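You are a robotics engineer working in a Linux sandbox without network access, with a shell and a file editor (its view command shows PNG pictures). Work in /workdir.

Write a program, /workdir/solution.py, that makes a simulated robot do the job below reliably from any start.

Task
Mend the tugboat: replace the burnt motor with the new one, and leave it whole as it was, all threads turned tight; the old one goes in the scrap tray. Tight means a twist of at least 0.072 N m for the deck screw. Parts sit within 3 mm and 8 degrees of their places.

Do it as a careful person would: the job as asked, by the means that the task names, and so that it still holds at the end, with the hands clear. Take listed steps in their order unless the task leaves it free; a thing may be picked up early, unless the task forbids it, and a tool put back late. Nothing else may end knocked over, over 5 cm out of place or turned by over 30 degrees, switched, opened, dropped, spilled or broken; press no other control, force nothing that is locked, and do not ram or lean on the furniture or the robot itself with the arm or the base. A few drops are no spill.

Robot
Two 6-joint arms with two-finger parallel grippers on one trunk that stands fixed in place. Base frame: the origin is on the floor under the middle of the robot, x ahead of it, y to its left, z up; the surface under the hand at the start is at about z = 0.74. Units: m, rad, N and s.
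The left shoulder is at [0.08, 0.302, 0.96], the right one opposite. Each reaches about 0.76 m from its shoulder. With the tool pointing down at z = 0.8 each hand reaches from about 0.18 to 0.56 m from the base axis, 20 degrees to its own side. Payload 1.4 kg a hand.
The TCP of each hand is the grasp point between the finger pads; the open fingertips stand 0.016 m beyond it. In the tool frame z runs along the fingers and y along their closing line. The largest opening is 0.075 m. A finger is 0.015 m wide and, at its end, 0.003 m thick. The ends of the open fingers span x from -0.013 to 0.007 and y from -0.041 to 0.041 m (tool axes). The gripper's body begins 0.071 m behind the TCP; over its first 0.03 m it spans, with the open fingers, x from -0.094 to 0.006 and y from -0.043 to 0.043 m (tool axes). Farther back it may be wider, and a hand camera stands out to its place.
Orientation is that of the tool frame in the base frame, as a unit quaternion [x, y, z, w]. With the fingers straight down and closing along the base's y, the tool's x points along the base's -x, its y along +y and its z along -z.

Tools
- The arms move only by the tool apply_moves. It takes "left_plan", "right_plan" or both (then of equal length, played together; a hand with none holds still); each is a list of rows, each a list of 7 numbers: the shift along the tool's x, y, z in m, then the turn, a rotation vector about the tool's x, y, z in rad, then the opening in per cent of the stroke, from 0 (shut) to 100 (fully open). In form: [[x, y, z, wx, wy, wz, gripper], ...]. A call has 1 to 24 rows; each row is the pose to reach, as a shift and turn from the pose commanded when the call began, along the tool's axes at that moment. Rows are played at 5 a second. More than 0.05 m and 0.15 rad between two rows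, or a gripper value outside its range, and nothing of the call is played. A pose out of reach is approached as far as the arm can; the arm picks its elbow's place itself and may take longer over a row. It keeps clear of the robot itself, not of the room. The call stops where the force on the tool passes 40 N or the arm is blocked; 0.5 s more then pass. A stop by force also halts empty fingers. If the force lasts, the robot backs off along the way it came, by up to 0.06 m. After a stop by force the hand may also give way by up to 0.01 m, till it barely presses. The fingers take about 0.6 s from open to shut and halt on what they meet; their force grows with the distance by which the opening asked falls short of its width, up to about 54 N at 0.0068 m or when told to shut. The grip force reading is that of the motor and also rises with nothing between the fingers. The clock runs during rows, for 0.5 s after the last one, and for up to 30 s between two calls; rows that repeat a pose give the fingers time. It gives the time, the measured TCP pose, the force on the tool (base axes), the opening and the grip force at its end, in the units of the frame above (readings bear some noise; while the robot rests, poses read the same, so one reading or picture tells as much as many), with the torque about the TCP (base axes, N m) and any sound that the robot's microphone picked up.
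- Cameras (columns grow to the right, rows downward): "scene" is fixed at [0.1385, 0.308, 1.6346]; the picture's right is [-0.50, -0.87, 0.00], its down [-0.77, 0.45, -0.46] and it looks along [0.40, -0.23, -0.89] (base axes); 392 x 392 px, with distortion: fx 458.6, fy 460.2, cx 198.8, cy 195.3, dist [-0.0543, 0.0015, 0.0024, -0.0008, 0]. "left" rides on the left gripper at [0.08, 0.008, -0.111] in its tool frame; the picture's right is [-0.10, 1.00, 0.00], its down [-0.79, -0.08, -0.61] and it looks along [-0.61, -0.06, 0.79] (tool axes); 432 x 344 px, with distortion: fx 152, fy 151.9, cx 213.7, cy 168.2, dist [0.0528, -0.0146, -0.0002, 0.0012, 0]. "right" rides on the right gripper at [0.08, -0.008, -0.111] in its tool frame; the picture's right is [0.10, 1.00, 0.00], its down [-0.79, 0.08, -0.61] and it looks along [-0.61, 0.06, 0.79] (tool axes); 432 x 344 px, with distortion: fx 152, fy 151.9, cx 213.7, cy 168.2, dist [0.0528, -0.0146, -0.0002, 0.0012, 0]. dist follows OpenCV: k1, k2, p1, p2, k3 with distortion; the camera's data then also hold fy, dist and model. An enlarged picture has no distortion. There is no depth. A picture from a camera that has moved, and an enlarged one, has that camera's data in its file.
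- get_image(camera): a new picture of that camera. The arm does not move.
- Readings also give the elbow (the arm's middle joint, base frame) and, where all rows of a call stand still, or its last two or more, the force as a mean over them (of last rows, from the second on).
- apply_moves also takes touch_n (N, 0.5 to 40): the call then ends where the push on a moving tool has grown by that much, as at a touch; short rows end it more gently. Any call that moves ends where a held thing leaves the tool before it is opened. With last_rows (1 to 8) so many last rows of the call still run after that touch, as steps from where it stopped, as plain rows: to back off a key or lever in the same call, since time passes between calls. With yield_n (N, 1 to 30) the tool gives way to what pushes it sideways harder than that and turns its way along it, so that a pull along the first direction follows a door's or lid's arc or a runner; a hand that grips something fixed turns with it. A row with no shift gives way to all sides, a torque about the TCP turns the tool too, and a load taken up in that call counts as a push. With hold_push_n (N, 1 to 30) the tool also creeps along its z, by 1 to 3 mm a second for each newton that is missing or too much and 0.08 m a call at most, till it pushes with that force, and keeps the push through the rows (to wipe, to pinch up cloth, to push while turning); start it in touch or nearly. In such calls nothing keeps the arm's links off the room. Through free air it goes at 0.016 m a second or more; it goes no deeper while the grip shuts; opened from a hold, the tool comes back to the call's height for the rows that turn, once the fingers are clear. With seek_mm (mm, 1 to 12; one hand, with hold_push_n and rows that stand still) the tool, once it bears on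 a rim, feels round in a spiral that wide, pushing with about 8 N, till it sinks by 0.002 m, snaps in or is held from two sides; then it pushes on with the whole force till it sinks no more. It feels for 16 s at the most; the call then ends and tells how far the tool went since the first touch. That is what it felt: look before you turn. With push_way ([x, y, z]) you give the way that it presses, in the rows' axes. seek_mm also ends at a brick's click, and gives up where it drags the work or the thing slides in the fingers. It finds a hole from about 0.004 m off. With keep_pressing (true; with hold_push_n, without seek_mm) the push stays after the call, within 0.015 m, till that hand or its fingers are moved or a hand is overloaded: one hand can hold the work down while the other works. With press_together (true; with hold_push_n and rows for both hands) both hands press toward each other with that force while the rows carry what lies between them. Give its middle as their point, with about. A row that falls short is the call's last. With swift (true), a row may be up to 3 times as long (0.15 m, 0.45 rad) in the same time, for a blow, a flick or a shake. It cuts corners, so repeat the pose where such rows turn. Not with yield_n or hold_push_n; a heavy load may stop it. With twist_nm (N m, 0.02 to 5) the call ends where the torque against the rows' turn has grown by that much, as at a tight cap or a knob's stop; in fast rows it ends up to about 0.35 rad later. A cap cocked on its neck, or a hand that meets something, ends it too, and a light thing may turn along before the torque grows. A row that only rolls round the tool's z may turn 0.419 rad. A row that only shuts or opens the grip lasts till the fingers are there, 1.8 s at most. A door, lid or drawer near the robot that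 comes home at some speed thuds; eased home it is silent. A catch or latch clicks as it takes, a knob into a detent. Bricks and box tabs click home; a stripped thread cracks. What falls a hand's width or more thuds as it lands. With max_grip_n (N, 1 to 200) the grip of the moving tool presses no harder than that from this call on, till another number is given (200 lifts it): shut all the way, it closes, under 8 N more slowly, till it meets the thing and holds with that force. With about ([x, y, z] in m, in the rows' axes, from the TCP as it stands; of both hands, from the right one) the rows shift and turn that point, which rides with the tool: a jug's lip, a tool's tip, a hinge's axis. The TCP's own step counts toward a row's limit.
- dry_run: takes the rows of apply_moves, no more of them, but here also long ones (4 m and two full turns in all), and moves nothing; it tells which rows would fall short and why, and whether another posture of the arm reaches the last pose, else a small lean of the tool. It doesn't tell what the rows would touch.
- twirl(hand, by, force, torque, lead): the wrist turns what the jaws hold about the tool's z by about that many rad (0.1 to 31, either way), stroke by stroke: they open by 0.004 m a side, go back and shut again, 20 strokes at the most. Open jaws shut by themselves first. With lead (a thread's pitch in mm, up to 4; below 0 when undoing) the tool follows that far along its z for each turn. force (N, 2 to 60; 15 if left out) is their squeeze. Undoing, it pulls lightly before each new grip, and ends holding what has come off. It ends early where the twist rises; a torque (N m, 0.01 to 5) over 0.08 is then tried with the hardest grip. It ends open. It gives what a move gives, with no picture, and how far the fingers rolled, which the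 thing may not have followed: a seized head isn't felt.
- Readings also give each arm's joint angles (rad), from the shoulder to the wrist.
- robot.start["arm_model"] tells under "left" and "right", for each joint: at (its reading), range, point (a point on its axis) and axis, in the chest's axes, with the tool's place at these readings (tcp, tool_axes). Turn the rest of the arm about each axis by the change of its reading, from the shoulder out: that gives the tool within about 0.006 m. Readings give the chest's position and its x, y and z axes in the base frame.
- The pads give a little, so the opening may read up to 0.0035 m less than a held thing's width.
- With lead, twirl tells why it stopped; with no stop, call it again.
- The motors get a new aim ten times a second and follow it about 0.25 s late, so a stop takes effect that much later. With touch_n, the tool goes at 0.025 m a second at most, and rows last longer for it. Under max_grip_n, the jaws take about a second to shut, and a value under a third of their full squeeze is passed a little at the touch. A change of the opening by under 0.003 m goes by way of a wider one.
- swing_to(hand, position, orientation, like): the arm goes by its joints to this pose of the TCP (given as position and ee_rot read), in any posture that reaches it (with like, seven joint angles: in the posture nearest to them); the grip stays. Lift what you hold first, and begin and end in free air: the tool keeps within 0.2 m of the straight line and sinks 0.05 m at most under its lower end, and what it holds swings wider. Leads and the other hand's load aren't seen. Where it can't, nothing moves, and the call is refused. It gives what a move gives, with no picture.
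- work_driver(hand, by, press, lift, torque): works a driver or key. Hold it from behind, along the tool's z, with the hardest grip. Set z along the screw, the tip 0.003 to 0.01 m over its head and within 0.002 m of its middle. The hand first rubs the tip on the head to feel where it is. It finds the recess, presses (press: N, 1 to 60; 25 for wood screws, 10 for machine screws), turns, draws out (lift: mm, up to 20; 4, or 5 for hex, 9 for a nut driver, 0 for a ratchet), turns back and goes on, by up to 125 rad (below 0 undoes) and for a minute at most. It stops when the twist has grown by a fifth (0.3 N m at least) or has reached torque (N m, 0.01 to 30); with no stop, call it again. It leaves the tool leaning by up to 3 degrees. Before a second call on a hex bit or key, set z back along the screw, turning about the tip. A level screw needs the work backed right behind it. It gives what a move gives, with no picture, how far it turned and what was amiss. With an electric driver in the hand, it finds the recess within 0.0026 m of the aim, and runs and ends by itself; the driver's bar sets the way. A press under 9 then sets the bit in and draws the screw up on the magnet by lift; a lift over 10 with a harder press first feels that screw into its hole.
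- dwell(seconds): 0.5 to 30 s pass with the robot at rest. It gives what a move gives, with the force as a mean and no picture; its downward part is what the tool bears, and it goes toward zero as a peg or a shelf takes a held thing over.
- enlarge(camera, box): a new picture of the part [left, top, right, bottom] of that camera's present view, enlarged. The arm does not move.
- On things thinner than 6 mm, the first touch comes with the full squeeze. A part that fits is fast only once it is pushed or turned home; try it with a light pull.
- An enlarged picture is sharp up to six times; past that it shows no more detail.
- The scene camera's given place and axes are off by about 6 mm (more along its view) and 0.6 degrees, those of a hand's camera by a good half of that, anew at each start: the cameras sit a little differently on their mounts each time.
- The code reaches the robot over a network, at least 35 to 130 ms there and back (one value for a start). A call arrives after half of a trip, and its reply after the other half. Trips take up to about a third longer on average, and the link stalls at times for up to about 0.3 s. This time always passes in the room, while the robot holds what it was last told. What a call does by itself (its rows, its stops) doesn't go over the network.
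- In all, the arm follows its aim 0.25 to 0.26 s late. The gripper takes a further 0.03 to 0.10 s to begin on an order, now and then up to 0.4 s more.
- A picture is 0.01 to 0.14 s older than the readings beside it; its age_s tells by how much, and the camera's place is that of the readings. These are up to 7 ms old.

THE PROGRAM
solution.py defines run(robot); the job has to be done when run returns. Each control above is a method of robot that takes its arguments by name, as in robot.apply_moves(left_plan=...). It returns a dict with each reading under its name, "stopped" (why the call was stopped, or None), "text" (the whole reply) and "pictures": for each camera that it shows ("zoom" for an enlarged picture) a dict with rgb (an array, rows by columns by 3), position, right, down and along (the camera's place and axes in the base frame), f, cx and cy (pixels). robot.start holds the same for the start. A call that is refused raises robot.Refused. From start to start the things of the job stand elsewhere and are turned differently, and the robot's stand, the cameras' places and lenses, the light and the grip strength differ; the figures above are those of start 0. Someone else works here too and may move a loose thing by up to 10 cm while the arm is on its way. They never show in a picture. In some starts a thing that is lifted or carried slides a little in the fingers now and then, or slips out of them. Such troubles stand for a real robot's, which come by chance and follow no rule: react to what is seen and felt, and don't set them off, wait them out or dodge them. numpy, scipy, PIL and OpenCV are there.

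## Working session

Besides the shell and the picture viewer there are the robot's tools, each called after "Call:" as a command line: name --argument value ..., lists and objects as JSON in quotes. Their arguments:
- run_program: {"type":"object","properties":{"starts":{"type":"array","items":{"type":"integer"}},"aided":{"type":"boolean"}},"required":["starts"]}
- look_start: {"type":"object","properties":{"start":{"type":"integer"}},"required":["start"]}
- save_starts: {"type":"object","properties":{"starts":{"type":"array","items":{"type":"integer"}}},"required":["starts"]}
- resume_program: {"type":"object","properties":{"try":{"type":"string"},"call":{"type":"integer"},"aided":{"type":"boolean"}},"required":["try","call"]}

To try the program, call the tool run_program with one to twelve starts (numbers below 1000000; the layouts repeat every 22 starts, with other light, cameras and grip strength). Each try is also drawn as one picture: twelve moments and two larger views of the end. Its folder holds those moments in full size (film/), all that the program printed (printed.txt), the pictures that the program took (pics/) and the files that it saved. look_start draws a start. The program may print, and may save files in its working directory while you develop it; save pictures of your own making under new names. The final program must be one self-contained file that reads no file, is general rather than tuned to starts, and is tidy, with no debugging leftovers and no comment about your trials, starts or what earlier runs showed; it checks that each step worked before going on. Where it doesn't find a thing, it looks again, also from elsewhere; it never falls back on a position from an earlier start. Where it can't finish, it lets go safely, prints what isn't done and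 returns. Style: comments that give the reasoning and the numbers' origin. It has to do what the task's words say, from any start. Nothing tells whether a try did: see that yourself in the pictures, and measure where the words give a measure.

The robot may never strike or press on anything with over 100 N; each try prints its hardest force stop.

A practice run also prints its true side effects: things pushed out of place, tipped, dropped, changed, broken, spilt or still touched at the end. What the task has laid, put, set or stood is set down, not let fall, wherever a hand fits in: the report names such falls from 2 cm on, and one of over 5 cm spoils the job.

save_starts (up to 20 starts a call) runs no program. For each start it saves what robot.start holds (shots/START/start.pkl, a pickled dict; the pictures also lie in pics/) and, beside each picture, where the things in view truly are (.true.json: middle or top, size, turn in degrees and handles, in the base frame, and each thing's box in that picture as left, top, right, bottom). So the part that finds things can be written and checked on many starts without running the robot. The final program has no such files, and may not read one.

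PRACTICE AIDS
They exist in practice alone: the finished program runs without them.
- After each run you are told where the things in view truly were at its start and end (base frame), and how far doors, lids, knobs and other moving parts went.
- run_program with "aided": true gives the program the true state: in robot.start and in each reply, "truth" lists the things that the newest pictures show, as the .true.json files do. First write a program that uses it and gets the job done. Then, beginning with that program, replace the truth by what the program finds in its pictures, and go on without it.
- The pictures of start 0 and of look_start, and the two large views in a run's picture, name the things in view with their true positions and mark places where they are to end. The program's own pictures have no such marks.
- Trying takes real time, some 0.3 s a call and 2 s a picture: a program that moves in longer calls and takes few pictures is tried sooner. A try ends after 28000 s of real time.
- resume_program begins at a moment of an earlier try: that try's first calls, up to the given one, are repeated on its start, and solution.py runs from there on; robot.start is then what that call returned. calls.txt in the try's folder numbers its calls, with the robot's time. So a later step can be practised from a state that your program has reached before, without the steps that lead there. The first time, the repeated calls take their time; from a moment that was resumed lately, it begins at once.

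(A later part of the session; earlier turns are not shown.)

```bash
cd /workdir; cat dev/src/d_arm.py
```

```text
# -------------------------------------------------------------------------------------------------------------- arms

class Link:
    """The robot, its newest readings, and the stand's pose in its base frame."""

    def __init__(self, robot):
        self.robot, self.reading = robot, robot.start
        self.stand = level(480, 100, 740)  # the middle of the table before the robot, until the stand is found

    def call(self, name, **arguments):
        reply = getattr(self.robot, name)(**arguments)
        if 'left_position' in reply:
            self.reading = reply
        return reply


class Chain:
    """An arm's kinematics in the base frame. Of the seven joints listed, the third is a dummy."""
    USED = [0, 1, 3, 4, 5, 6]

    def __init__(self, model, chest):
        self.zero, self.range = np.array(model['at'])[self.USED], np.array(model['range'])[self.USED]
        self.range[2, 0] = .3  # short of a straight elbow, where the arm could not move in and out
        self.points = apply(chest, 1000 * np.array(model['point'])[self.USED])
        self.axes = unit(np.array(model['axis'])[self.USED]) @ chest[:3, :3].T
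        axes = Rotation.from_matrix(np.array(model['tool_axes']).T).as_matrix()
        self.tool = chest @ pose(1000 * np.array(model['tcp']), axes)

    def forward(self, q):
        """The tool's pose and its change per radian of each joint."""
        R, p, points, axes = np.eye(3), np.zeros(3), [], []
        for point, axis, angle in zip(self.points, self.axes, q - self.zero):
            points.append(R @ point + p)
            axes.append(R @ axis)
            R = R @ rot(axis * angle)
            p = points[-1] - R @ point
        T = pose(p, R) @ self.tool
        return T, np.r_[np.cross(axes, T[:3, 3] - points).T, np.transpose(axes)]

    def solve(self, T, q=None):
        """Joint angles for a tool pose, or None if the arm is too short."""
        if q is None:  # elbow up, the shoulder turned to the wrist, and the last joint making up the yaw
            wrist = apply(T, (-44, 0, -170)) - self.points[0]
            swing = -np.arctan2(wrist[1], wrist[0])
            q = np.array([swing, .7, 1.3, 1, 1.57, np.radians(heading(T @ np.diag([-1, 1, -1, 1]))) + swing])
        weight = np.array([.005, .005, .005, 1, 1, 1])
        for _ in range(20):
            F, J = self.forward(q)
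            error, J = difference(F, T) * weight, J * weight[:, None]
            if np.abs(error).max() < 3e-4:
                return (q + np.pi) % (2 * np.pi) - np.pi
            step = np.linalg.solve(J.T @ J + 2e-4 * np.eye(6), J.T @ error)
            q = q + step * min(1, .6 / np.abs(step).max())
            q[2] = max(q[2], .25)
        return None

    def margin(self, q):
        """How far the nearest joint is from its end, in rad."""
        return -1. if q is None else min((q - self.range[:, 0]).min(), (self.range[:, 1] - q).min())


class Arm:
    """One arm with its camera. It takes true tool poses in the stand's frame and makes up for the arm's errors."""
    # Friction keeps each joint this far behind its command (rad), measured on slow moves in free air.
    LAG = np.array([2, 6, 4.5, 10, 11, 11]) * 1e-3
    STIFFNESS = np.array([320, 380, 350, 20, 20, 10])  # N m/rad, measured by pressing on the table
    # What the readings may be off by: the stand's pose (3 x mm, 3 x rad), each joint's zero, and the play of each
    # joint, which changes sides with its motion (rad).
    DOUBT = np.r_[10, 10, 6, .003, .003, .02, .012, .012, .015, .025, .025, .03, .003, .002, .002, .003, .003, .005]
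    DRIFT = np.array([2, 1.5, 1.5, 2, 2.5, 3]) * 1e-3  # what that leaves unexplained from one look to the next

    def __init__(self, link, name):
        self.link, self.name, self.lens = link, name, Lens(link, name)
        start = link.robot.start
        axes = Rotation.from_matrix(np.array(start['chest axes']).T).as_matrix()
        self.chain = Chain(start['arm_model'][name], pose(1000 * np.array(start['chest position']), axes))
        self.eye = inv(self.read) @ self.lens.pose
        self.errors, self.doubt, self.looked_at = np.zeros(18), np.diag(self.DOUBT ** 2), self.q
        self.command, self.planned, self.sides, self.lost = self.read, self.q, np.zeros(6), False
        self.aim, self.opening, self.trim = self.true, 75., np.zeros(3)
        self.load, self.grip = None, None  # the part in the hand (name, pose in the tool frame), and how it is held

    def value(self, key):
        return self.link.reading[f'{self.name}_{key}']

    @property
    def read(self):
        return pose(1000 * np.array(self.value('position')), Rotation.from_quat(self.value('ee_rot')).as_matrix())

    @property
    def q(self):
        return np.array(self.value('joint angles'))[Chain.USED]

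    @property
    def gap(self):
        return 1000 * self.value('finger_gap')

    @property
    def true(self):
        return inv(self.link.stand) @ nudged(self.read, self.effect(self.q) @ self.errors)

    @property
    def astray(self):
        """The way from the fingertips to where they were sent."""
        return apply(self.aim, TIP) - apply(self.true, TIP)

    @property
    def unsure(self):
        """By how many mm the tool's place is in doubt."""
        H = self.effect(self.q)[:3]
        return np.sqrt(np.trace(H @ self.doubt @ H.T))

    def effect(self, q):
        """How each of the errors shifts and turns the tool, in the base frame."""
        T, J = self.chain.forward(q)
        shift = np.eye(6)
        shift[:3, 3:] = np.cross(np.eye(3), T[:3, 3] - self.link.stand[:3, 3]).T
        return np.c_[shift, J, J * self.sides]

    def joints(self, T, q=None):
        """The joint readings at which the tool is truly at T (None if it can't be), and the pose read there."""
        T = read = self.link.stand @ T
        near = self.q if q is None else q
        for _ in range(1 if q is not None else 2):
            read = nudged(T, -self.effect(near) @ self.errors)
            q = self.chain.solve(read, q)
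            if q is None:
                break
            near = q
        return q, read

    def margin(self, *poses):
        """The least joint margin over these poses; none where the wrist would come close to the robot's trunk."""
        worst = 9.
        for T in poses:
            wrist = apply(self.link.stand @ T, (-44, 0, -200))
            worst = min(worst, self.chain.margin(self.joints(T)[0]) if wrist[0] > 170 else -1)
            if worst < 0:
                break
        return worst

    def pose_at(self, q):
        return inv(self.link.stand) @ nudged(self.chain.forward(q)[0], self.effect(q) @ self.errors)

    def follow(self, poses, push=0., free=True, lead=.8, **options):
        """Move through the poses, one a row. Returns the replies' texts.

        Each joint is commanded ahead by lead times its lag, and by as much as it yields when the fingertips press
        down with push N (one number, or one for each pose). A free move ends in the air, so what it misses by tells
        how far the robot's command is from the one kept here.
        """
        rows, size = [], 2.5 if options.get('swift') else 1
        for T, force in zip(poses, np.broadcast_to(push, len(poses))):
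            q, read = self.joints(T, self.planned)
            if self.chain.margin(q) < 0:
                raise Failed(f'the {self.name} arm does not reach')
            self.sides = np.clip(self.sides + 4 * (q - self.planned) / self.LAG, -1, 1)
            self.planned, self.aim, J = q, T, self.chain.forward(q)[1]
            torques = J.T @ np.r_[-UP, np.cross(read[:3, :3] @ TIP, -UP)] * force / 1000
            command = pose(self.trim) @ nudged(read, J @ (lead * self.sides * self.LAG + torques / self.STIFFNESS))
            rows += between(rows[-1] if rows else self.command, command, 48 * size, .147 * size)  # a row's limits
        text = ''
        for k in range(0, len(rows), 24):
            steps = [inv(self.command) @ T for T in rows[k:k + 24]]
            plan = [[*(T[:3, 3] / 1000).tolist(), *rotvec(T).tolist(), self.opening / .75] for T in steps]
            reply = self.link.call('apply_moves', **{self.name + '_plan': plan}, **options)
            text += reply['text'] + '\n'
            if reply['stopped'] or 'out of reach' in reply['text']:
                self.command, self.planned, self.aim, self.lost = self.read, self.q, self.true, True
                return text + 'cut short'
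            self.command = rows[k:k + 24][-1]
        if free and not np.any(push):
            self.command = nudged(self.command, (.9 if self.lost else .2) * difference(read, self.read))
            self.lost = False
        return text

    def press(self, force, start=0.):
        """Press down (below 0: pull up) with about this force in N, from the height at which the tool now is."""
        T = raised(self.aim, -self.astray[2])
        forces = np.linspace(start, force, 2 + int(abs(force - start) / 3))[1:]
        return self.follow([T] * len(forces), forces, free=False, lead=0)

    def move(self, T, step=20., **options):
        return self.follow(between(self.aim, T, step) + [T], **options)

    def creep(self, T, step=3.):
        """Go on to T, making up for most of what the last move missed by (part of that is chance, some 0.5 mm)."""
        self.trim = np.clip(self.trim + .7 * self.link.stand[:3, :3] @ self.astray, -4, 4)
        return self.move(T, step, free=False)

    def jaws(self, opening, force=None):
        """Set the opening in mm. The command stays as it is, so the hand goes on pressing if it was."""
        self.opening = float(opening)
        plan = [[0, 0, 0, 0, 0, 0, self.opening / .75]] * (3 if force else 2)
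        limit = {'max_grip_n': force} if force else {}
        return self.link.call('apply_moves', **{self.name + '_plan': plan}, **limit)['text']

    def screens(self):
        """The hand and its load, as things that stand in the way of a camera."""
        load = [(SHAPES[self.load[0]], self.load[1])] if self.load else []
        return [Body(hand_shape(self.gap), self.true, riders=load)]

    def limbs(self):
        """Upper arm, forearm, wrist and camera stalk as thick beams."""
        shoulder, elbow = apply(inv(self.link.stand), [self.chain.points[1], 1000 * np.array(self.value('elbow'))])
        wrist, palm, camera = apply(self.true, [(-30, 0, -240), (-44, 0, -120), (70, 0, -120)])
        beams = ((shoulder, elbow, 50), (elbow, wrist, 55), (wrist, palm, 60), (palm, camera, 40))
        return Body(Shape(solids=[Solid(np.vstack([end + box(*[(-r, r)] * 3) for end in ends])) for *ends, r in beams]),
                    np.eye(4))

    def outline(self):
        """Points on the hand and its load that would touch something first, in the tool frame."""
        if self.load:
            return np.r_[hand_points(self.gap), apply(self.load[1], SHAPES[self.load[0]].corners)]
        return hand_points(self.opening)

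    def shoot(self, points=None, margin=0., screens=()):
        return self.lens.shoot(self.true @ self.eye, points, margin, [*self.screens(), *screens])

    def calibrate(self):
        """Find where the camera really sits on the hand, from how it sees the fingers at two openings."""
        shots = []
        for opening in (25, 75):
            self.jaws(opening, 200)
            fingers = Body(Shape([hand_shape((self.gap + opening) / 2).fixed]), np.eye(4))
            shots.append((self.lens.shoot(self.eye, box((-25, 6), (-50, 50), (-24, 16)), 4), fingers))
        view, fingers = shots[0]
        view.swing_camera([fingers], 16)
        # The camera's tilt is known better than its place, so the shift found is put down to the place.
        place = TIP + self.eye[:3, :3] @ view.camera[:3, :3].T @ (view.camera[:3, 3] - TIP)
        change = np.r_[place - self.eye[:3, 3], 0, 0, 0]

        def misfit(change):
            errors = [change / [2, 2, 2, .004, .004, .004]]
            for (view, _), (points, goal, normal, weight) in zip(shots, found):
                view.camera = nudged(self.eye, change)
                errors.append(((goal - view.pixels(points)) * normal).sum(1)[weight > 0])
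            return np.concatenate(errors)
        for span in (8, 4, 3):
            for view, _ in shots:
                view.camera = nudged(self.eye, change)
            found = [view.matches(fingers, [], span) for view, fingers in shots]
            change = least_squares(misfit, change, loss='cauchy', f_scale=.6, x_scale=[1, 1, 1] + [1e-3] * 3).x
        self.eye = nudged(self.eye, change)

    def learn(self, view, bodies):
        """Fit a view of this hand's camera and update the errors by it (a Kalman step). False if it fits badly."""
        q, doubt = self.q, self.doubt.copy()
        doubt[6:12, 6:12] += np.diag(self.DRIFT ** 2 + (.008 * (q - self.looked_at)) ** 2)
        H = np.kron(np.eye(2), self.link.stand[:3, :3].T) @ self.effect(q)
        prior, expected, starts = H @ doubt @ H.T, self.true @ self.eye, [body.T for body in bodies]
        for wide in ((True,) if self.unsure > 6 else (False, True)):
            view.camera = expected.copy()
            for body, T in zip(bodies, starts):
                body.T = T
            if wide:
                view.swing_camera(bodies, min(60, .16 * view.f), turns=range(-6, 7, 2), zooms=np.linspace(-.08, .08, 5))
            else:
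                view.swing_camera(bodies, 10)
            change, left = view.fit(bodies, prior, self.true[:3, 3], expected)
            if sum(b.matched for b in bodies) > max(40, .55 * sum(b.seen for b in bodies)):
                gain = doubt @ H.T @ np.linalg.inv(prior)
                self.errors = self.errors + gain @ change
                self.doubt, self.looked_at = doubt - gain @ (prior - left) @ gain.T, q
                self.aim = self.aim @ inv(expected @ inv(self.eye)) @ self.true
                return True
        view.camera = expected
        return False
```

```bash
cd /workdir; cat dev/src/e_bench.py
```

```text
# ------------------------------------------------------------------------------------------------------------- bench

class Chart:
    """The table from above, in square cells: which have been seen, and which of those show the bare mat."""
    CELL = 3.
    PLACES = np.mgrid[-290:350:CELL, -480:380:CELL, 0:1][..., 0].transpose(1, 2, 0)

    def __init__(self):
        self.seen, self.bare = np.zeros((2, *self.PLACES.shape[:2]), bool)

    def cells(self, points):
        cells = np.round((points[..., :2] - self.PLACES[0, 0, :2]) / self.CELL).astype(int)
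        return tuple(np.moveaxis(cells.clip(0, np.array(self.seen.shape) - 1), -1, 0))

    def cover(self, corners, grow=0.):
        """The cells under a convex thing, grown by so many mm."""
        outline = cv2.convexHull(np.column_stack(self.cells(corners)[::-1]).astype('i4'))
        cells = cv2.fillConvexPoly(np.zeros(self.seen.shape, 'u1'), outline, 1)
        return self.distance(cells == 0) <= grow

    def distance(self, cells):
        """For each of these cells, how far the nearest other one is, in mm."""
        return self.CELL * cv2.distanceTransform(cells.astype('u1'), cv2.DIST_L2, 5).clip(0, 999)

    def add(self, view, known):
        """Enter what a view shows between the known bodies. Returns the cells in which it shows something else."""
        places = self.PLACES.reshape(-1, 3)
        shown = view.shows(places + .5 * UP, known, 4).reshape(self.seen.shape)
        shown &= unit(view.camera[:3, 3] - self.PLACES)[..., 2] > .4  # a flatter look smears things too much
        sample = shown & (self.bare | ~self.seen) & (np.linalg.norm(self.PLACES, axis=2) < 300)
        if sample.sum() < 200:
            return np.zeros_like(shown)
        colour = view.sample(view.pixels(self.PLACES))
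        tint = colour / (colour.sum(2, keepdims=True) + 1)  # a shadow leaves the tint as it is
        other = np.linalg.norm(tint - np.median(tint[sample], axis=0), axis=2) > .05
        other = cv2.medianBlur(other.astype('u1'), 3) > 0
        self.seen |= shown
        self.bare[shown] = ~other[shown]
        return shown & other

    def spots(self, cells, width, count):
        """The places where a patch of about this width stands out most from its surroundings."""
        core, round_it = (cv2.GaussianBlur(cells.astype('f4'), (0, 0), width / self.CELL * k) for k in (.3, .8))
        merit = core - 1.5 * round_it
        peaks = (merit == cv2.dilate(merit, np.ones((int(width / self.CELL) | 1,) * 2, 'u1'))) & (merit > .08)
        return self.PLACES[peaks][np.argsort(-merit[peaks])][:count]


class Bench:
    """What is known of the things on the table, how to find them, and how to move among them."""
    RESTS = {'left': ((270, 430, 980), 30), 'right': ((260, -300, 980), 0)}  # base frame; out of the other arm's way
    HULL_PLAY = (1, 1, .2, .002, .002, .015)  # in the stand's chocks
    ON_TABLE = (8, 8, .7, .01, .01, .2)

    def __init__(self, robot):
        self.link = Link(robot)
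        self.left, self.right = Arm(self.link, 'left'), Arm(self.link, 'right')
        self.scene, self.chart = Lens(self.link, 'scene'), Chart()
        self.hull = None  # its pose, once the stand is found
        self.fitted = {'wheelhouse', 'deck', 'clip', 'burnt motor'}
        self.loose = {}  # poses of the things that lie on the table
        self.out = {self.left, self.right}  # arms that are neither at rest nor holding the boat

    def boat(self):
        closed = 'deck' in self.fitted
        parts = sorted(self.fitted & {'deck', 'wheelhouse'} if closed else self.fitted)
        return Body(CLOSED_HULL if closed else OPEN_HULL, self.hull, self.HULL_PLAY,
                    [(SHAPES[name], HOME[name]) for name in parts])

    def known(self, without=()):
        fixed = [] if self.hull is None else [Body(STAND, np.eye(4)), self.boat()]
        return fixed + [Body(SHAPES[name], T) for name, T in self.loose.items() if name not in without]

    def screens(self, camera_arm=None):
        """What of the robot may stand in a camera's way."""
        return [body for arm in (self.left, self.right) if arm is not camera_arm
                for body in (*arm.screens(), arm.limbs())]

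    def look(self, arm):
        """Measure the hand's pose against the stand and the boat. Returns whether that worked."""
        stand, boat, *others = self.known()
        view = arm.shoot(np.r_[STAND.corners, gunwale(60)], 6 + 2 * arm.unsure, self.screens(arm) + others)
        if arm.learn(view, [stand, boat]):
            self.hull = boat.T
            return True
        return False

    # Moving

    def heights(self, without=()):
        """How high the things on the table may reach, for each cell of the chart."""
        bare, heights = self.chart.bare.copy(), np.zeros(self.chart.bare.shape)
        for body in self.known():
            bare |= self.chart.cover(apply(body.T, body.shape.corners), 15)
        for body in self.known(without):
            for shape, T in body.riders:
                for solid in shape.solids:
                    corners = apply(body.T @ T, solid.corners)
                    top = corners[:, 2].max() * self.chart.cover(corners, 3)
                    if shape is TRAY:
                        top[self.chart.cover(apply(body.T, TRAY_FLOOR))] = TRAY_FLOOR[0, 2]
                    heights = np.maximum(heights, top)
        # Other things count as tall as the screwdriver's handle; behind the boat they may rise like the leaflet.
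        leaflet = 2.7 * self.chart.distance(~bare) * (self.chart.PLACES[..., 0] > 60)
        other = ~bare & (self.chart.seen | (leaflet > 0))
        return np.maximum(heights, cv2.dilate(other * leaflet.clip(34, 280), np.ones((3, 3))))

    def clearance(self, T, points, heights):
        points = apply(T, points)
        return (points[:, 2] - heights[self.chart.cells(points)]).min()

    def travel(self, arm, goal, opening=None):
        """Go to a pose by the joints, as low as clears everything, so that a part that slips out does not fall far."""
        for other in self.out - {arm}:
            self.rest(other)
        self.out.add(arm)
        self.swing(arm, goal, opening)

    def swing(self, arm, goal, opening=None):
        arm.opening, arm.trim = arm.opening if opening is None else opening, np.zeros(3)
        start, end = arm.planned, arm.joints(goal)[0]
        if arm.chain.margin(end) < 0:
            raise Failed(f'the {arm.name} arm does not reach')
        heights, points = self.heights(), arm.outline()
        needed = min(14, *(self.clearance(T, points, heights) - 2 for T in (arm.aim, goal)))
        s = np.linspace(0, 1, 60)[:, None]
        for lift in (0, .04, .08, .12, .17, .23, .3, .4, .5):  # rad at the shoulder, taken back at the wrist
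            path = start + (end - start) * (s if lift == 0 else ((s - .12) / .76).clip(0, 1))
            path += lift * (np.minimum(s, 1 - s) / .18).clip(0, 1) * [0, -1, 0, 1, 0, 0]
            poses = [arm.pose_at(q) for q in path.clip(*(arm.chain.range + [.01, -.01]).T)]
            if min(self.clearance(T, points, heights) for T in poses) > needed:
                break
        else:
            raise Failed(f'there is no clear way for the {arm.name} hand')
        rows = [arm.aim]
        for T, following in zip(poses, poses[1:]):
            if (np.array(miss(rows[-1], following)) > ((16, 5) if arm.load else (30, 7))).any():
                rows.append(T)
        if 'cut short' in arm.follow(rows[1:] + [goal] * 2) and miss(arm.true, goal)[0] > 30:
            raise Failed(f'the {arm.name} arm was stopped on its way')

    def rest(self, arm):
        place, yaw = self.RESTS[arm.name]
        self.out.discard(arm)
        self.swing(arm, inv(self.link.stand) @ pose(place, down(yaw)))

    # Finding

    def scene_view(self):
        """The table in the scene camera, whose pose is corrected by the stand where that shows."""
        expected, screens = inv(self.link.stand) @ self.scene.pose, self.screens()
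        if self.hull is not None and not self.scene.checked:
            bodies = self.known()[:2]
            view = self.scene.shoot(expected, STAND.corners, 40, screens)
            view.swing_camera(bodies, 25 * view.f / np.linalg.norm(expected[:3, 3]))
            view.fit(bodies, np.diag([6, 6, 6, .01, .01, .01]) ** 2, expected=expected)
            if bodies[0].share > .6:
                expected, self.scene.pose, self.scene.checked = view.camera, self.link.stand @ view.camera, True
        return self.scene.shoot(expected, box((-260, 260), (-400, 300), (0,)), 0, screens)

    def lookout(self, arm, place):
        """A pose from which the hand's camera sees this place just short of the fingertips, from 260 mm above it."""
        way = np.asarray(place, float) - apply(inv(self.link.stand), arm.chain.points[0])[:2]
        for pitch in (25, 15, 35, 5, 45, 55):
            ray = np.r_[unit(way) * np.tan(np.radians(pitch + 15)), -1]
            axes = down(np.degrees(np.arctan2(way[1], way[0])), pitch)
            T = tool_at(np.r_[place, 0] - 260 * ray, axes, arm.eye[:3, 3])
            if arm.margin(T) > .05 and (self.hull is None or self.clearance(T, arm.outline(), self.heights()) > 15):
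                return T
        return None

    def views(self):
        """Wide views of the table and the lenses that took them: first those for which no arm has to move."""
        for arm in self.out:
            yield arm.lens, arm.shoot(screens=self.screens(arm))
        yield self.scene, self.scene_view()
        for arm, place in ((self.left, (-110, 60)), (self.left, (110, 60)),
                           (self.right, (-110, -200)), (self.right, (110, -200))):
            T = self.lookout(arm, place)
            if T is not None:
                self.travel(arm, T)
                if self.hull is not None:
                    self.look(arm)
                yield arm.lens, arm.shoot(screens=self.screens(arm))
        for arm in list(self.out):
            self.rest(arm)
        yield self.scene, self.scene_view()

    def match(self, lens, camera, screens, body, reach, yaws, known):
        """Fit a body that lies within reach mm of its pose. Returns whether it is there."""
        corners = apply(body.T, body.shape.corners)
        if len(yaws) > 9:  # it may be turned any way
            radius = np.linalg.norm(body.shape.corners[:, :2], axis=1).max()
            corners = post(*body.T[:2, 3], radius, 0, corners[:, 2].max())
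        view = lens.shoot(camera, corners, reach + 4, [*screens, *known])
        view.place_body(body, reach, yaws)
        view.fit([body], spans=(6, 4, 3, 2))
        return body.share > .55 and body.seen > .4 * len(body.edges(camera[:3, 3]))

    def search(self, body, width, without=()):
        """Try a body on each unexplained patch of about its width, in one view after another."""
        height = body.T[2, 3]
        for lens, view in self.views():
            known = self.known(without)
            for place in self.chart.spots(self.chart.add(view, known), width, 4):
                body.T = level(*view.on_level(view.pixels(place), 10)[:2], height)
                if self.match(lens, view.camera, view.screens, body, 8 + .35 * width, range(0, 360, 8), known):
                    return True
        return False

    def find(self, name):
        shape, before = SHAPES[name], self.loose.pop(name, np.eye(4))
        body = Body(shape, level(z=-shape.corners[:, 2].min()), self.ON_TABLE)
        if not self.search(body, np.sqrt(np.ptp(shape.corners[:, :2], axis=0).prod())):
            raise Failed(f'the {name} is not to be seen standing on the table')
        turned = name in ('wheelhouse', 'clip') and abs(heading(inv(before) @ body.T)) > 90  # their ends look alike
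        self.loose[name] = body.T @ level(yaw=180 * turned)

    def locate(self, arm, name, reach):
        """Measure a loose thing afresh with a hand's camera. Returns whether it is within reach mm of where it was."""
        T = self.loose[name]
        body = Body(SHAPES[name], level(*T[:3, 3], heading(T)), (8, 8, 2, .02, .02, .2))
        screens = arm.screens() + self.screens(arm)
        if not self.match(arm.lens, arm.true @ arm.eye, screens, body, reach, range(-16, 17, 8), self.known([name])):
            return False
        self.loose[name] = body.T
        return True

    def find_stand(self):
        body = Body(STAND, np.eye(4), self.ON_TABLE,
                    [(CLOSED_HULL, np.eye(4)), (DECK, HOME['deck']), (WHEELHOUSE, HOME['wheelhouse'])])
        if not self.search(body, 130):
            raise Failed('the boat is not to be seen')
        found = level(*body.T[:2, 3], 0, heading(body.T))
        self.link.stand, self.hull, self.chart = self.link.stand @ found, np.eye(4), Chart()
        for arm in (self.left, self.right):
            arm.aim = inv(found) @ arm.aim

    def survey(self):
        """Chart the table round the stand, looking from more places while over a tenth of it is unseen."""
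        near = self.chart.cover(box((-200, 200), (-300, 240), (0,))) & ~self.chart.cover(STAND.corners, 45)
        for _, view in self.views():
            self.chart.add(view, self.known())
            if self.chart.seen[near].mean() > .9:
                break
```

```bash
cd /workdir; cat dev/src/f_parts.py
```

```text
# ------------------------------------------------------------------------------------------------- handling the parts

class Grip:
    """One way to hold a part: the fingertips' place on it, the hand's yaw and pitch, and its width there."""

    def __init__(self, place, yaw, pitch, width, opening, force, in_boat=True):
        self.place, self.width, self.opening, self.force, self.in_boat = place, width, opening, force, in_boat
        self.pose = tool_at(place, down(yaw, pitch))  # of the tool, in the part's frame


def motor_grips():
    """Across the can, aft of the cradle's tabs, or (on the table only) from end to end. The tips clear the ground."""
    for pitch, yaw in product((0, -10, 10, 20, -20, 30, 38), (90, -90, 0, 180)):
        z = -4 + 4 * abs(np.sin(np.radians(pitch)))
        if yaw % 180:
            yield Grip((0, 4, z), yaw, pitch, 19.5, 32, 25, -10 <= pitch <= 20 if yaw == 90 else 10 <= pitch <= 30)
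        else:
            yield Grip((0, 5.5, z), yaw, pitch, 37.5, 52, 15, False)


# The first grips of the snap-fit parts leave room for the right hand on the bow.
GRIPS = {'wheelhouse': [Grip((0, -10, 17), yaw, pitch, 39, 54, 30)
                        for yaw, pitch in product((90, -90), (-20, -10, -30, 0, 15, 30))],
         'deck': [Grip((*FUNNEL, 23), yaw, pitch, 20, 36, 30)
                  for yaw, pitch in product((0, -30, 30, -60, 60, 90, -90), (20, 30, 5))],
         'clip': [Grip((0, 0, 9), yaw, pitch, 26.4, 36, 20) for yaw, pitch in product((90, -90), (0, -10, 10, 20))],
         'new motor': list(motor_grips()), 'burnt motor': list(motor_grips())}


def backed(T, distance):
    """The tool pose drawn back along its fingers."""
    return T @ pose((0, 0, -distance))


class Handler(Bench):
    """Takes parts off the boat, lays them down, picks them up and puts them on."""
    HOVER = 50  # above a part's grip or seat: where the hand arrives, clear of everything on the boat

    def aim_at(self, arm, goal):
        """Come down in stages to a pose in the air near the boat, which may depend on what the looks show."""
        for _ in range(3):
            way = between(arm.aim, raised(goal(), 16), 10) + [raised(goal(), dz) for dz in (13, 10, 10)]
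            arm.follow(way, free=False)
            seen = self.look(arm)
            arm.creep(raised(goal(), 5))
            arm.creep(goal())
            if seen and np.linalg.norm(arm.astray[:2]) < 1.5:
                return
        if not seen:
            raise Failed(f'the {arm.name} hand does not make out the boat')

    def hold_boat(self, place, lean):
        """Press the right hand's shut fingertips on the boat, leaning far over to leave room for the left hand."""
        arm = self.right
        choices = [tool_at(apply(self.hull, place), down(yaw, lean) @ rot(UP * np.pi / 2)) for yaw in (55, 45, 65)]
        T = next((T for T in choices if arm.margin(T, raised(T, 45)) > .05), None)
        if T is None:
            raise Failed('the right hand does not reach the boat')
        self.out.discard(arm)
        self.swing(arm, backed(raised(T, 30), 25), 0)
        self.look(arm)
        self.aim_at(arm, lambda: raised(T, 10))
        arm.move(raised(T, -2), 3, free=False)
        arm.press(8)
        arm.press(22, 8)
        return T

    def release_boat(self, T):
        self.right.follow([raised(T, dz) for dz in (0, 5, 10, 17)] + [backed(raised(T, 25), d) for d in (0, 12, 25)])
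        self.rest(self.right)

    def close_on(self, arm, name, grip, where):
        """Shut the fingers on a part that stands at this pose. Returns whether they hold it."""
        arm.jaws(0, grip.force)
        if abs(arm.gap - grip.width) > 3.5:
            arm.jaws(grip.opening)
            return False
        T = inv(arm.true) @ where
        T[1, 3] -= apply(T, grip.place)[1]  # the fingers have brought it to their middle
        arm.load, arm.grip = (name, T), grip
        return True

    def check_load(self, arm, measure=True):
        """Make sure that the part is still in the fingers, and measure how it sits there."""
        name, T = arm.load
        if abs(arm.gap - arm.grip.width) > 3.5:
            arm.load = None
            raise Slipped(f'the {name} has slipped out of the fingers')
        if measure:
            body = Body(SHAPES[name], T, (1.5, 1.5, 1.5, .04, .04, .06))
            view = arm.lens.shoot(arm.eye, apply(T, body.shape.corners), 10, [Body(hand_shape(arm.gap), np.eye(4))])
            view.fit([body], spans=(14, 9, 6, 4, 3, 2))
            if body.share > .5:
                arm.load = name, body.T

    def rise(self, arm, height=30):
        arm.follow([raised(arm.aim, dz) for dz in (3, 6, 10, 15, *np.linspace(22, height, 3), height)])

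    # Choosing grips and places

    def ease(self, arm, grip, T, heights=None):
        """The arm's joint margin for a part at T, or -1 if the hand would touch something there."""
        tool = T @ grip.pose
        if heights is not None and self.clearance(tool, hand_points(grip.opening), heights) < 0:
            return -1
        return arm.margin(tool, raised(tool, self.HOVER))

    def home_ways(self, name):
        """The grips with which the left hand can work on a part at its place in the boat."""
        ways = [(self.left, grip) for grip in GRIPS[name] if grip.in_boat]
        ways = [way for way in ways if self.ease(*way, HOME[name]) > .03]
        if not ways:
            raise Failed(f'the left hand does not reach the place of the {name}')
        return ways

    def takers(self, name, T, ways):
        """Those of the ways in which a loose part at T can be taken; those with a well bent arm come first."""
        heights = self.heights([name])
        eases = [self.ease(*way, T, heights) for way in ways]
        return [ways[k] for k in sorted(range(len(ways)), key=lambda k: -min(eases[k], .2)) if eases[k] > .05]

    def parking(self, name, arm, grip, ways):
        """A pose on the bare mat, near the boat, where this arm and grip can lay a part for one of the ways."""
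        shape, heights, free = SHAPES[name], self.heights([name]), self.chart.bare.copy()
        for body in self.known([name]):
            free &= ~self.chart.cover(apply(body.T, body.shape.corners), 0 if body.shape is STAND else 22)
        room = self.chart.distance(free)
        points = np.r_[shape.corners, box((-18, 0, 18), (-18, 0, 18), (0,)) + grip.place]
        turns = range(-150, 181, 30) if 'motor' in name else (0, 20, -20, 45, -45, 90, -90)
        spots = [(np.hypot(x + 40, y - 40) + abs(turn), x, y, turn)
                 for x, y, turn in product(range(-190, 150, 16), range(-300, 250, 16), turns)
                 if room[self.chart.cells(np.array([x, y]))] > 20]
        for _, x, y, turn in sorted(spots):
            T = level(x, y, -shape.corners[:, 2].min(), turn)
            if (room[self.chart.cells(apply(T, points))].min() > 14 and self.ease(arm, grip, T, heights) > .12
                    and any(self.ease(*way, T, heights) > .12 for way in ways)):
                return T
        return None

    def tray_spot(self, arm, grip):
        """A pose in the scrap tray, as near its middle as may be, where this arm and grip can lay the burnt motor."""
        tray, heights = self.loose['scrap tray'], self.heights(['burnt motor'])
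        inward = unit((apply(inv(self.link.stand), arm.chain.points[0]) - tray[:3, 3]) * [1, 1, 0])
        for shift, turn in product((0, 16), range(0, 360, 20)):
            T = level(*(tray[:2, 3] + shift * inward[:2]), TRAY_FLOOR[0, 2] + 7.5, turn)
            if self.ease(arm, grip, T, heights) > .08:
                return T
        return None

    # On the table

    def lay_down(self, arm, T):
        """Lower the load from just above until it stands at T, let go and rise."""
        name, G = arm.load[0], inv(arm.load[1])
        arm.follow(between(arm.aim, raised(T @ G, 9), 7) + between(raised(T @ G, 9), T @ G, 2), free=False)
        for _ in range(5):
            before = arm.true[2, 3]
            arm.press(5, 5)
            if before - arm.true[2, 3] < .6:
                break
        self.check_load(arm, False)
        self.loose[name], arm.load = level(*(arm.true @ inv(G))[:2, 3], T[2, 3], heading(arm.true @ inv(G))), None
        arm.jaws(arm.grip.opening)
        self.rise(arm, 36)

    def park(self, arm, ways):
        """Lay the load on the mat, where it can be taken again in one of these ways."""
        name, chosen = arm.load[0], None
        for _ in range(5):
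            T = self.parking(name, arm, arm.grip, ways)
            if T is None:
                raise Failed(f'there is no room to put the {name} down')
            if chosen is not None and miss(T, chosen)[0] < 35 and miss(T, chosen)[1] < 25:
                break
            chosen = T
            self.travel(arm, raised(T @ inv(arm.load[1]), 35))
            self.check_load(arm, False)
            self.look(arm)
            self.chart.add(arm.shoot(screens=self.screens(arm)), self.known())
        arm.move(raised(T @ inv(arm.load[1]), 35))
        self.lay_down(arm, T)

    def pick_up(self, name, arm, grip):
        """Take a loose part, unless it turns out to lie elsewhere; then its new place is noted."""
        def goal(height=0):
            return raised(self.loose[name] @ grip.pose, height)
        self.travel(arm, goal(self.HOVER), grip.opening)
        self.look(arm)
        if not self.locate(arm, name, 16):
            return self.find(name)
        if self.ease(arm, grip, self.loose[name], self.heights([name])) < .02:
            return None
        arm.move(goal(36), 8)
        arm.creep(goal(26))
        if not self.locate(arm, name, 6):
            return self.find(name)
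        arm.creep(goal(14))
        arm.creep(goal())
        if self.close_on(arm, name, grip, self.loose[name]):
            del self.loose[name]
        self.rise(arm, 36)
        return self.check_load(arm) if arm.load else self.find(name)

    def fetch(self, name, wanted):
        """Get a part into a hand in one of the ways that wanted() lists, laying it elsewhere first if need be."""
        for _ in range(10):
            ways, arm = wanted(), next((arm for arm in (self.left, self.right) if arm.load), None)
            if arm and (arm, arm.grip) in ways:
                return arm
            if arm:
                self.park(arm, ways)
                continue
            way = next(iter(self.takers(name, self.loose[name], ways)), None)
            if way is None:
                others = self.takers(name, self.loose[name], list(product((self.left, self.right), GRIPS[name])))
                way = next((way for way in others if self.parking(name, *way, ways) is not None), None)
            if way is None:
                raise Failed(f'neither hand can take the {name} where it lies')
            self.pick_up(name, *way)
        raise Failed(f'the {name} could not be picked up')

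    def scrap(self):
        """Lay the burnt motor in the scrap tray; where the left hand does not reach that, the right one takes over."""
        def wanted():
            holder = [(arm, arm.grip) for arm in (self.left, self.right) if arm.load]
            return ([way for way in holder if self.tray_spot(*way) is not None]
                    or [way for way in product((self.left, self.right), GRIPS['burnt motor'])
                        if way[1].width < 30 and self.tray_spot(*way) is not None])
        for _ in range(5):
            arm = self.fetch('burnt motor', wanted)
            T = self.tray_spot(arm, arm.grip)
            self.travel(arm, raised(T @ inv(arm.load[1]), 40))
            self.check_load(arm, False)
            before = self.loose['scrap tray']
            self.look(arm)
            if not self.locate(arm, 'scrap tray', 16):
                self.find('scrap tray')
            elif miss(before, self.loose['scrap tray'])[0] < 8:
                return self.lay_down(arm, pose(self.loose['scrap tray'][:3, 3] - before[:3, 3]) @ T)
        raise Failed('the scrap tray does not stay where it is')

    # On the boat

    def take_off(self, name, hold=None):
        """Pull a part straight up off the boat with the left hand; hold says where the right one keeps the boat."""
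        arm, grip = self.home_ways(name)[0]

        def goal(height=0):
            return raised(self.hull @ HOME[name] @ grip.pose, height)
        self.travel(arm, goal(self.HOVER), grip.opening)
        self.look(arm)
        held = hold and self.hold_boat(*hold)
        self.aim_at(arm, lambda: goal(24))
        arm.creep(goal(), 5)
        if not self.close_on(arm, name, grip, self.hull @ HOME[name]):
            raise Failed(f'the fingers did not get hold of the {name}')
        self.fitted.remove(name)
        if hold:
            for force in (8, 12, 16, 20):
                if 'pop' in arm.press(-force, 4 - force):
                    break
            else:
                raise Failed(f'the {name} does not come off')
        arm.follow(between(arm.aim, goal(14), 3) + [goal(height) for height in (19, 25, 31, 38, 38)], free=False)
        if hold:
            self.release_boat(held)
        self.check_load(arm)
        self.look(arm)

    def offset(self, arm, name):
        """How far a part on the boat is from its place, in mm and degrees, by a hand's camera."""
        stand, boat = self.known()[:2]
        body = Body(SHAPES[name], self.hull @ HOME[name], (2, 2, 2, .08, .08, .08))
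        view = arm.shoot(apply(body.T, body.shape.corners), 12, [*self.screens(arm), stand, boat])
        view.fit([body], spans=(14, 9, 6, 4, 3, 2))
        return miss(body.T, self.hull @ HOME[name]) if body.share > .45 else (np.inf, np.inf)

    def put_on(self, name, clear, force):
        """Lower the load into its place from clear mm above it, press it home with this force, and let go."""
        arm = self.left

        def goal(height=0):
            return raised(self.hull @ HOME[name], height) @ inv(arm.load[1])
        self.travel(arm, goal(self.HOVER - 5))
        self.look(arm)
        self.check_load(arm)
        self.aim_at(arm, lambda: goal(clear + 3))
        arm.creep(goal(clear - 3), 2)
        arm.move(goal(), 2, free=False)
        self.note('down', name)
        heard = ''
        for push in range(4, force + 1, 4):
            heard += arm.press(push, push - 4)
            self.note('pressed', name)
            if 'click' in heard:
                break
        arm.load = None
        arm.jaws(arm.grip.opening)
        self.rise(arm, 40)
        self.look(arm)
        self.note('offset', name, self.offset(arm, name))
        self.fitted.add(name)
```

```bash
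cd /workdir; cat dev/src/g_job.py; cat dev/devrun.py dev/dbg.py dev/build.sh; cat solution.py
```

```text
# ------------------------------------------------------------------------------------------------------------ the job

class Job(Handler):
    SCREW_PITCH = 20  # degrees of lean that keep the fingers' slanted backs off the funnel
    SCREW_OPENING = 20  # clear of the 8 mm head and of the deck's rim, 15 mm from the aft screw
    SCREW_POINT = TIP + (3, 0, 0)  # of the leaning fingertips, the part that comes lowest

    def begin(self):
        for arm in (self.right, self.left):
            self.rest(arm)
        self.find_stand()
        for arm in (self.right, self.left):
            arm.calibrate()
        self.survey()
        for name in ('scrap tray', 'new motor'):
            self.find(name)

    def on_screw(self, screw, yaw, z):
        return tool_at(apply(self.hull, (*SCREWS[screw], z)), down(yaw, self.SCREW_PITCH), self.SCREW_POINT)

    def stroke_range(self, screw):
        """The yaws between which the left hand can turn about a screw, at most 150 degrees apart."""
        good = [yaw for yaw in range(-120, 91, 5) if self.left.margin(self.on_screw(screw, yaw, 56)) > .1]
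        runs = np.split(good, np.flatnonzero(np.diff(good) > 5) + 1)
        best = max(runs, key=len)
        if len(best) < 13:
            raise Failed(f'the left hand cannot turn the {screw} screw')
        spare = max(0, np.ptp(best) - 150) / 2
        return best[0] + spare, best[-1] - spare

    def arc(self, screw, start, end, z, step=8.):
        count = int(np.ceil(abs(end - start) / step))
        return [self.on_screw(screw, yaw, z) for yaw in np.linspace(start, end, 1 + count)[1:]]

    def stroke(self, screw, start, end, z, force, push):
        """From above the screw: go down round its head, grip, turn while pressing down, and let go.

        Returns the angle by which the fingers turned while they held it.
        """
        arm = self.left
        arm.follow([self.on_screw(screw, start, z + dz) for dz in (6, 3, 1, 0, 0)], free=False)
        arm.jaws(0, force)
        before, turned = arm.true, 0
        self.note('shut', screw)
        if arm.gap > 6:
            z = min(z + 1, apply(before, self.SCREW_POINT)[2])
            arm.follow(self.arc(screw, start, end, z), push, free=False)
            turned = np.degrees(difference(before, arm.true)[5])
            self.note('turned', screw, turned)
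        arm.jaws(self.SCREW_OPENING)
        return turned

    def hop(self, screw, start, end):
        """Lift the open fingers clear of the head and turn them back."""
        poses = [self.on_screw(screw, start, z) for z in (58, 64, 66)] + self.arc(screw, start, end, 66, 19)
        self.left.follow(poses + [self.on_screw(screw, end, 63)], swift=True)

    def undo(self, screw):
        arm = self.left
        start, end = self.stroke_range(screw)
        self.travel(arm, self.on_screw(screw, end, 95), self.SCREW_OPENING)
        self.look(arm)
        arm.move(self.on_screw(screw, end, 68), 10)
        self.look(arm)
        turned, yaw = 0, end
        for count in range(20):
            self.hop(screw, yaw, start)
            if count % 4 == 0 or turned > 1500:
                self.look(arm)
            yaw = min(end, start + 1900 - turned + 10)
            turned += self.stroke(screw, start, yaw, 53, 25, 5)
            self.note('total', turned)
            if turned > 1900:
                break
        arm.move(raised(arm.aim, 14), 4)

    def remove(self, name, hold=None):
        self.take_off(name, hold)
        self.park(self.left, [(self.left, self.left.grip)])

    def install(self, name, clear, force):
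        self.fetch(name, lambda: self.home_ways(name))
        self.put_on(name, clear, force)

    def note(self, *a):
        pass

    def steps(self):
        return [('find the boat, the tray and the new motor', self.begin),
                ('take the wheelhouse off', lambda: self.remove('wheelhouse', ((0, -57, 52), 55))),
                ('undo the aft screw', lambda: self.undo('aft')),
                ('undo the fore screw', lambda: self.undo('fore')),
                ('take the deck off', lambda: self.remove('deck')),
                ('take the clip off', lambda: self.remove('clip', ((-2, -31, 50), 62))),
                ('put the burnt motor in the scrap tray', lambda: (self.take_off('burnt motor'), self.scrap())),
                ('put the new motor in', lambda: self.install('new motor', 10, 8)),
                ('put the clip on', lambda: self.install('clip', 16, 24)),
                ('put the deck on', lambda: self.install('deck', 16, 8)),
                ]
"""development wrapper: logs, overlays, snapshots"""
from dbg import *
import traceback, os
TIMES=[]
class Spy:
    def __init__(s,robot,n=0): s.r=robot; s.start=robot.start; s.n=n; s.truth={}; s.Refused=robot.Refused; s.note(robot.start); s.pics=0
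    def note(s,r):
        T=r.get('truth') or []
        for name in {t['name'] for t in T if 'centre' in t}: s.truth[name]=[dict(t,at=s.n) for t in T if t['name']==name and 'centre' in t]
    def __getattr__(s,name):
        f=getattr(s.r,name)
        def g(**k):
            t=time.time(); r=f(**k); s.note(r); TIMES.append((name,len(k.get('left_plan') or k.get('right_plan') or ()),time.time()-t,r.get('clock'),list(r.get('pictures') or ())))
            s.pics+=name in('enlarge','get_image'); s.n+=1
            for l in r['text'].split('\n'):
                if any(w in l for w in ('heard','out of reach','would meet','stopped','left the')): print(f'   #{s.n} ! {l[:200]}')
            return r
        return g
J=None; K=[0]; DEPTH=[0]
def spy(): return J.link.robot
def origin():
    p=J.link.stand[:2,3]; return np.r_[np.round((p-[15,26])/50)*50+[15,26],740]
DATA=[]
def rec(s,r,*a,**k): DATA.append((s.name,s.chain,s.command,s.read,s.q,s.value('force'),s.value('torque'),k.get('free',True)))
def where(*names):
    for n,ts in spy().truth.items():
        if any(x in n for x in names):
            for t in sorted(ts,key=lambda t:t['centre'][1]):
                print(f"   T@{t['at']}",n,1000*np.array(t['centre'])-origin(),'yaw',t['yaw'],'tilt',t['tilt'],np.array(t['foot_top_z'])*1000-740)
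def state(arm,tag=''):
    print(f'   #{spy().n} {tag} {arm.name} tip',apply(arm.true,TIP),'off',fmt(difference(arm.aim,arm.true)),'F',np.array(arm.value('force')),'M',np.round(arm.value('torque'),2).tolist(),'gap %.1f ff %.1f'%(arm.gap,arm.value('finger_force')))
def hook(cls,name,after):
    f=getattr(cls,name)
    def g(s,*a,**k):
        r=f(s,*a,**k); after(s,r,*a,**k); return r
    setattr(cls,name,g)
def trace(cls,*names):
    for name in names:
        if not hasattr(cls,name): continue
        def mk(f,name):
            def g(s,*a,**k):
                print(f'#{spy().n} '+'.'*DEPTH[0]+name,*[x.name if isinstance(x,Arm) else fT(x) if getattr(x,"shape",0)==(4,4) else x for x in a if not callable(x)])
                DEPTH[0]+=1
                try: return f(s,*a,**k)
                finally: DEPTH[0]-=1
            return g
        setattr(cls,name,mk(getattr(cls,name),name))
def onfit(v,r,bodies,*a,**k):
    K[0]+=1; txt=' '.join(f'{b.matched}/{b.seen}' for b in bodies)
    cv2.imwrite(f'v{K[0]:03d}.jpg',draw(v,bodies,1.5,f'v{K[0]} #{spy().n} {txt}')[:,:,::-1],[1,88])
    pickle.dump((v.rgb,v.f,v.centre,v.camera,[b.T for b in bodies]),open(f'v{K[0]:03d}.pkl','wb'))
    print(f'      v{K[0]} {txt} cam',fmt(r[0]),'body',fT(bodies[-1].T))
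OUT=sys.stdout
def say(*a): print(*a,file=OUT); print(*a)
def install():
    sys.stdout=open('log.txt','w',buffering=1)
    hook(View,'fit',onfit); hook(Arm,'press',lambda s,r,*a,**k: state(s,f'press{a}')); hook(Job,'check_load',lambda s,r,a,*b,**k: (print('   load',a.load and fT(inv(a.load[1]))),where('hull',a.load[0] if a.load else 'hull')))
    hook(Arm,'calibrate',lambda s,r: print('   eye',s.name,s.eye[:3,3]))
    hook(Arm,'jaws',lambda s,r,*a,**k: state(s,'jaws'))
    hook(Arm,'move',lambda s,r,*a,**k: state(s,'move'))
    
    trace(Job,'travel','rest','find','find_stand','survey','hold_boat','release_boat','take_off','park','lay_down','pick_up','put_on','undo','tighten','check_load','scrap','fetch')
    Job.note=lambda s,*a: (print('   NOTE',*a),where('deck screw')) if a[0]=='total' else state(s.left,str(a))
def snapshot(tag):
    r=J.link.robot; J.link.robot=None
    pickle.dump((J,r.n,r.truth),open(f'snap_{tag}.pkl','wb')); J.link.robot=r
    say(f'SNAP {tag} at call {r.n} pics {r.pics} clock',J.link.reading.get('clock'))
def start(robot):
    global J
    install(); J=Job(Spy(robot)); return J
def resume(robot,run,tag):
    global J
    install(); J,n,truth=pickle.load(open(f'/workdir/runs/{run}/snap_{tag}.pkl','rb')); J.link.robot=Spy(robot,n); J.link.robot.truth=truth
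    for a in (J.left,J.right): a.__dict__.setdefault('trim',np.zeros(3))
    return J
def steps(first=0,last=99):
    try:
        for k,(text,f) in enumerate(J.steps()):
            if first<=k<=last:
                print('=====',k,text); f(); snapshot(k)
                where('hull','deck','wheelhouse','motor','clip','scrap')
        return True
    except Exception as e: traceback.print_exc(file=sys.stdout); say('FAIL',repr(e)); snapshot('fail')
    finally: chartpic(); pickle.dump(TIMES,open('times.pkl','wb'))
def chartpic():
    h=J.heights(); save(cv2.resize(np.dstack([np.clip(h*2.5,0,255),J.chart.bare*120,~J.chart.seen*150]).astype('u1')[::-1,::-1],None,fx=2,fy=2,interpolation=0),'chart.png')

def zoom(arm,points,margin,name,b=None,k=1.5):
    v=arm.shoot(points,margin); im=cv2.resize(v.rgb,None,fx=k,fy=k,interpolation=cv2.INTER_CUBIC)
    save(tile([im,draw(v,b,k,name)],2) if b else im,name+'.png'); pickle.dump((v.rgb,v.f,v.centre,v.camera,J.hull,arm.true),open(name+'.pkl','wb')); return v
import sys; sys.path.insert(0,'/workdir/dev')
import tug, numpy as np, cv2, pickle, time, copy
from tug import *
np.set_printoptions(precision=1, suppress=True, linewidth=170)
def draw(v,bodies,s=2,text=''):
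    im=cv2.resize(v.rgb,None,fx=s,fy=s,interpolation=cv2.INTER_CUBIC)
    for b in bodies:
        P,goal,n,w=v.matches(b,bodies,2); u=v.pixels(apply(b.T,P))
        for x,g in zip(u,(w>0)&(np.abs(((goal-u)*n).sum(1))<1.5)):
            cv2.circle(im,tuple(int(round(16*((a+.5)*s-.5))) for a in x),14,(0,255,255) if g else (255,0,0),-1,cv2.LINE_AA,4)
    cv2.putText(im,text,(4,im.shape[0]-6),0,.5,(255,0,255),1,cv2.LINE_AA)
    return im
def fmt(e): return '(%.1f %.1f %.1f | %.1f %.1f %.1f)'%(*e[:3],*np.degrees(e[3:]))
def fT(T): return fmt(difference(np.eye(4),T))
def tile(ims,cols):
    h=max(i.shape[0] for i in ims);w=max(i.shape[1] for i in ims);rows=(len(ims)+cols-1)//cols
    W=np.zeros((h*rows,w*cols,3),np.uint8)
    for k,i in enumerate(ims): W[h*(k//cols):h*(k//cols)+i.shape[0],w*(k%cols):w*(k%cols)+i.shape[1]]=i
    return W
def save(im,name='/workdir/dev/a.png'): cv2.imwrite(name,np.ascontiguousarray(im[:,:,::-1]))
#!/bin/bash
cd /workdir/dev; cat src/[a-z]_*.py > tug.py; python3 -m pyflakes tug.py 2>/dev/null; awk 'length>120{print "long line " NR}' tug.py
import sys; sys.path.insert(0,'/workdir/dev')
import devrun as D
from dbg import *
def run(robot):
    J=D.start(robot); a=J.left; r=J.right
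    for arm in (r,a): J.rest(arm)
    J.find_stand(); a.calibrate(); r.calibrate()
    for p in (10,30):
        J.travel(a,tool_at((-60,110,110),down(-30,p)),10); J.look(a)
    for pitch,roll in ((44,0),(54,0),(66,0),(50,25),(50,-25)):
        def at(z): return tool_at((-95,50,z),down(-75,pitch,roll))
        a.move(at(150),20); J.look(a)
        R=down(-75,pitch,roll); z=max(0,-(R@(np.array([[110,32,-98],[110,-32,-98],[110,32,-130],[110,-32,-130]])-TIP).T)[2].min())+14
        a.move(at(z),12); out=[]
        for k in range(22):
            z-=2; a.follow([at(z)],free=False); out.append((apply(a.true,TIP)[2],a.value('force')[2]))
            if out[-1][1]>14: break
        D.say(pitch,roll,' '.join('%.1f/%.0f'%o for o in out[-9:]),'M',a.value('torque'),'F',a.value('force'))
        a.move(at(z+30),8)
```

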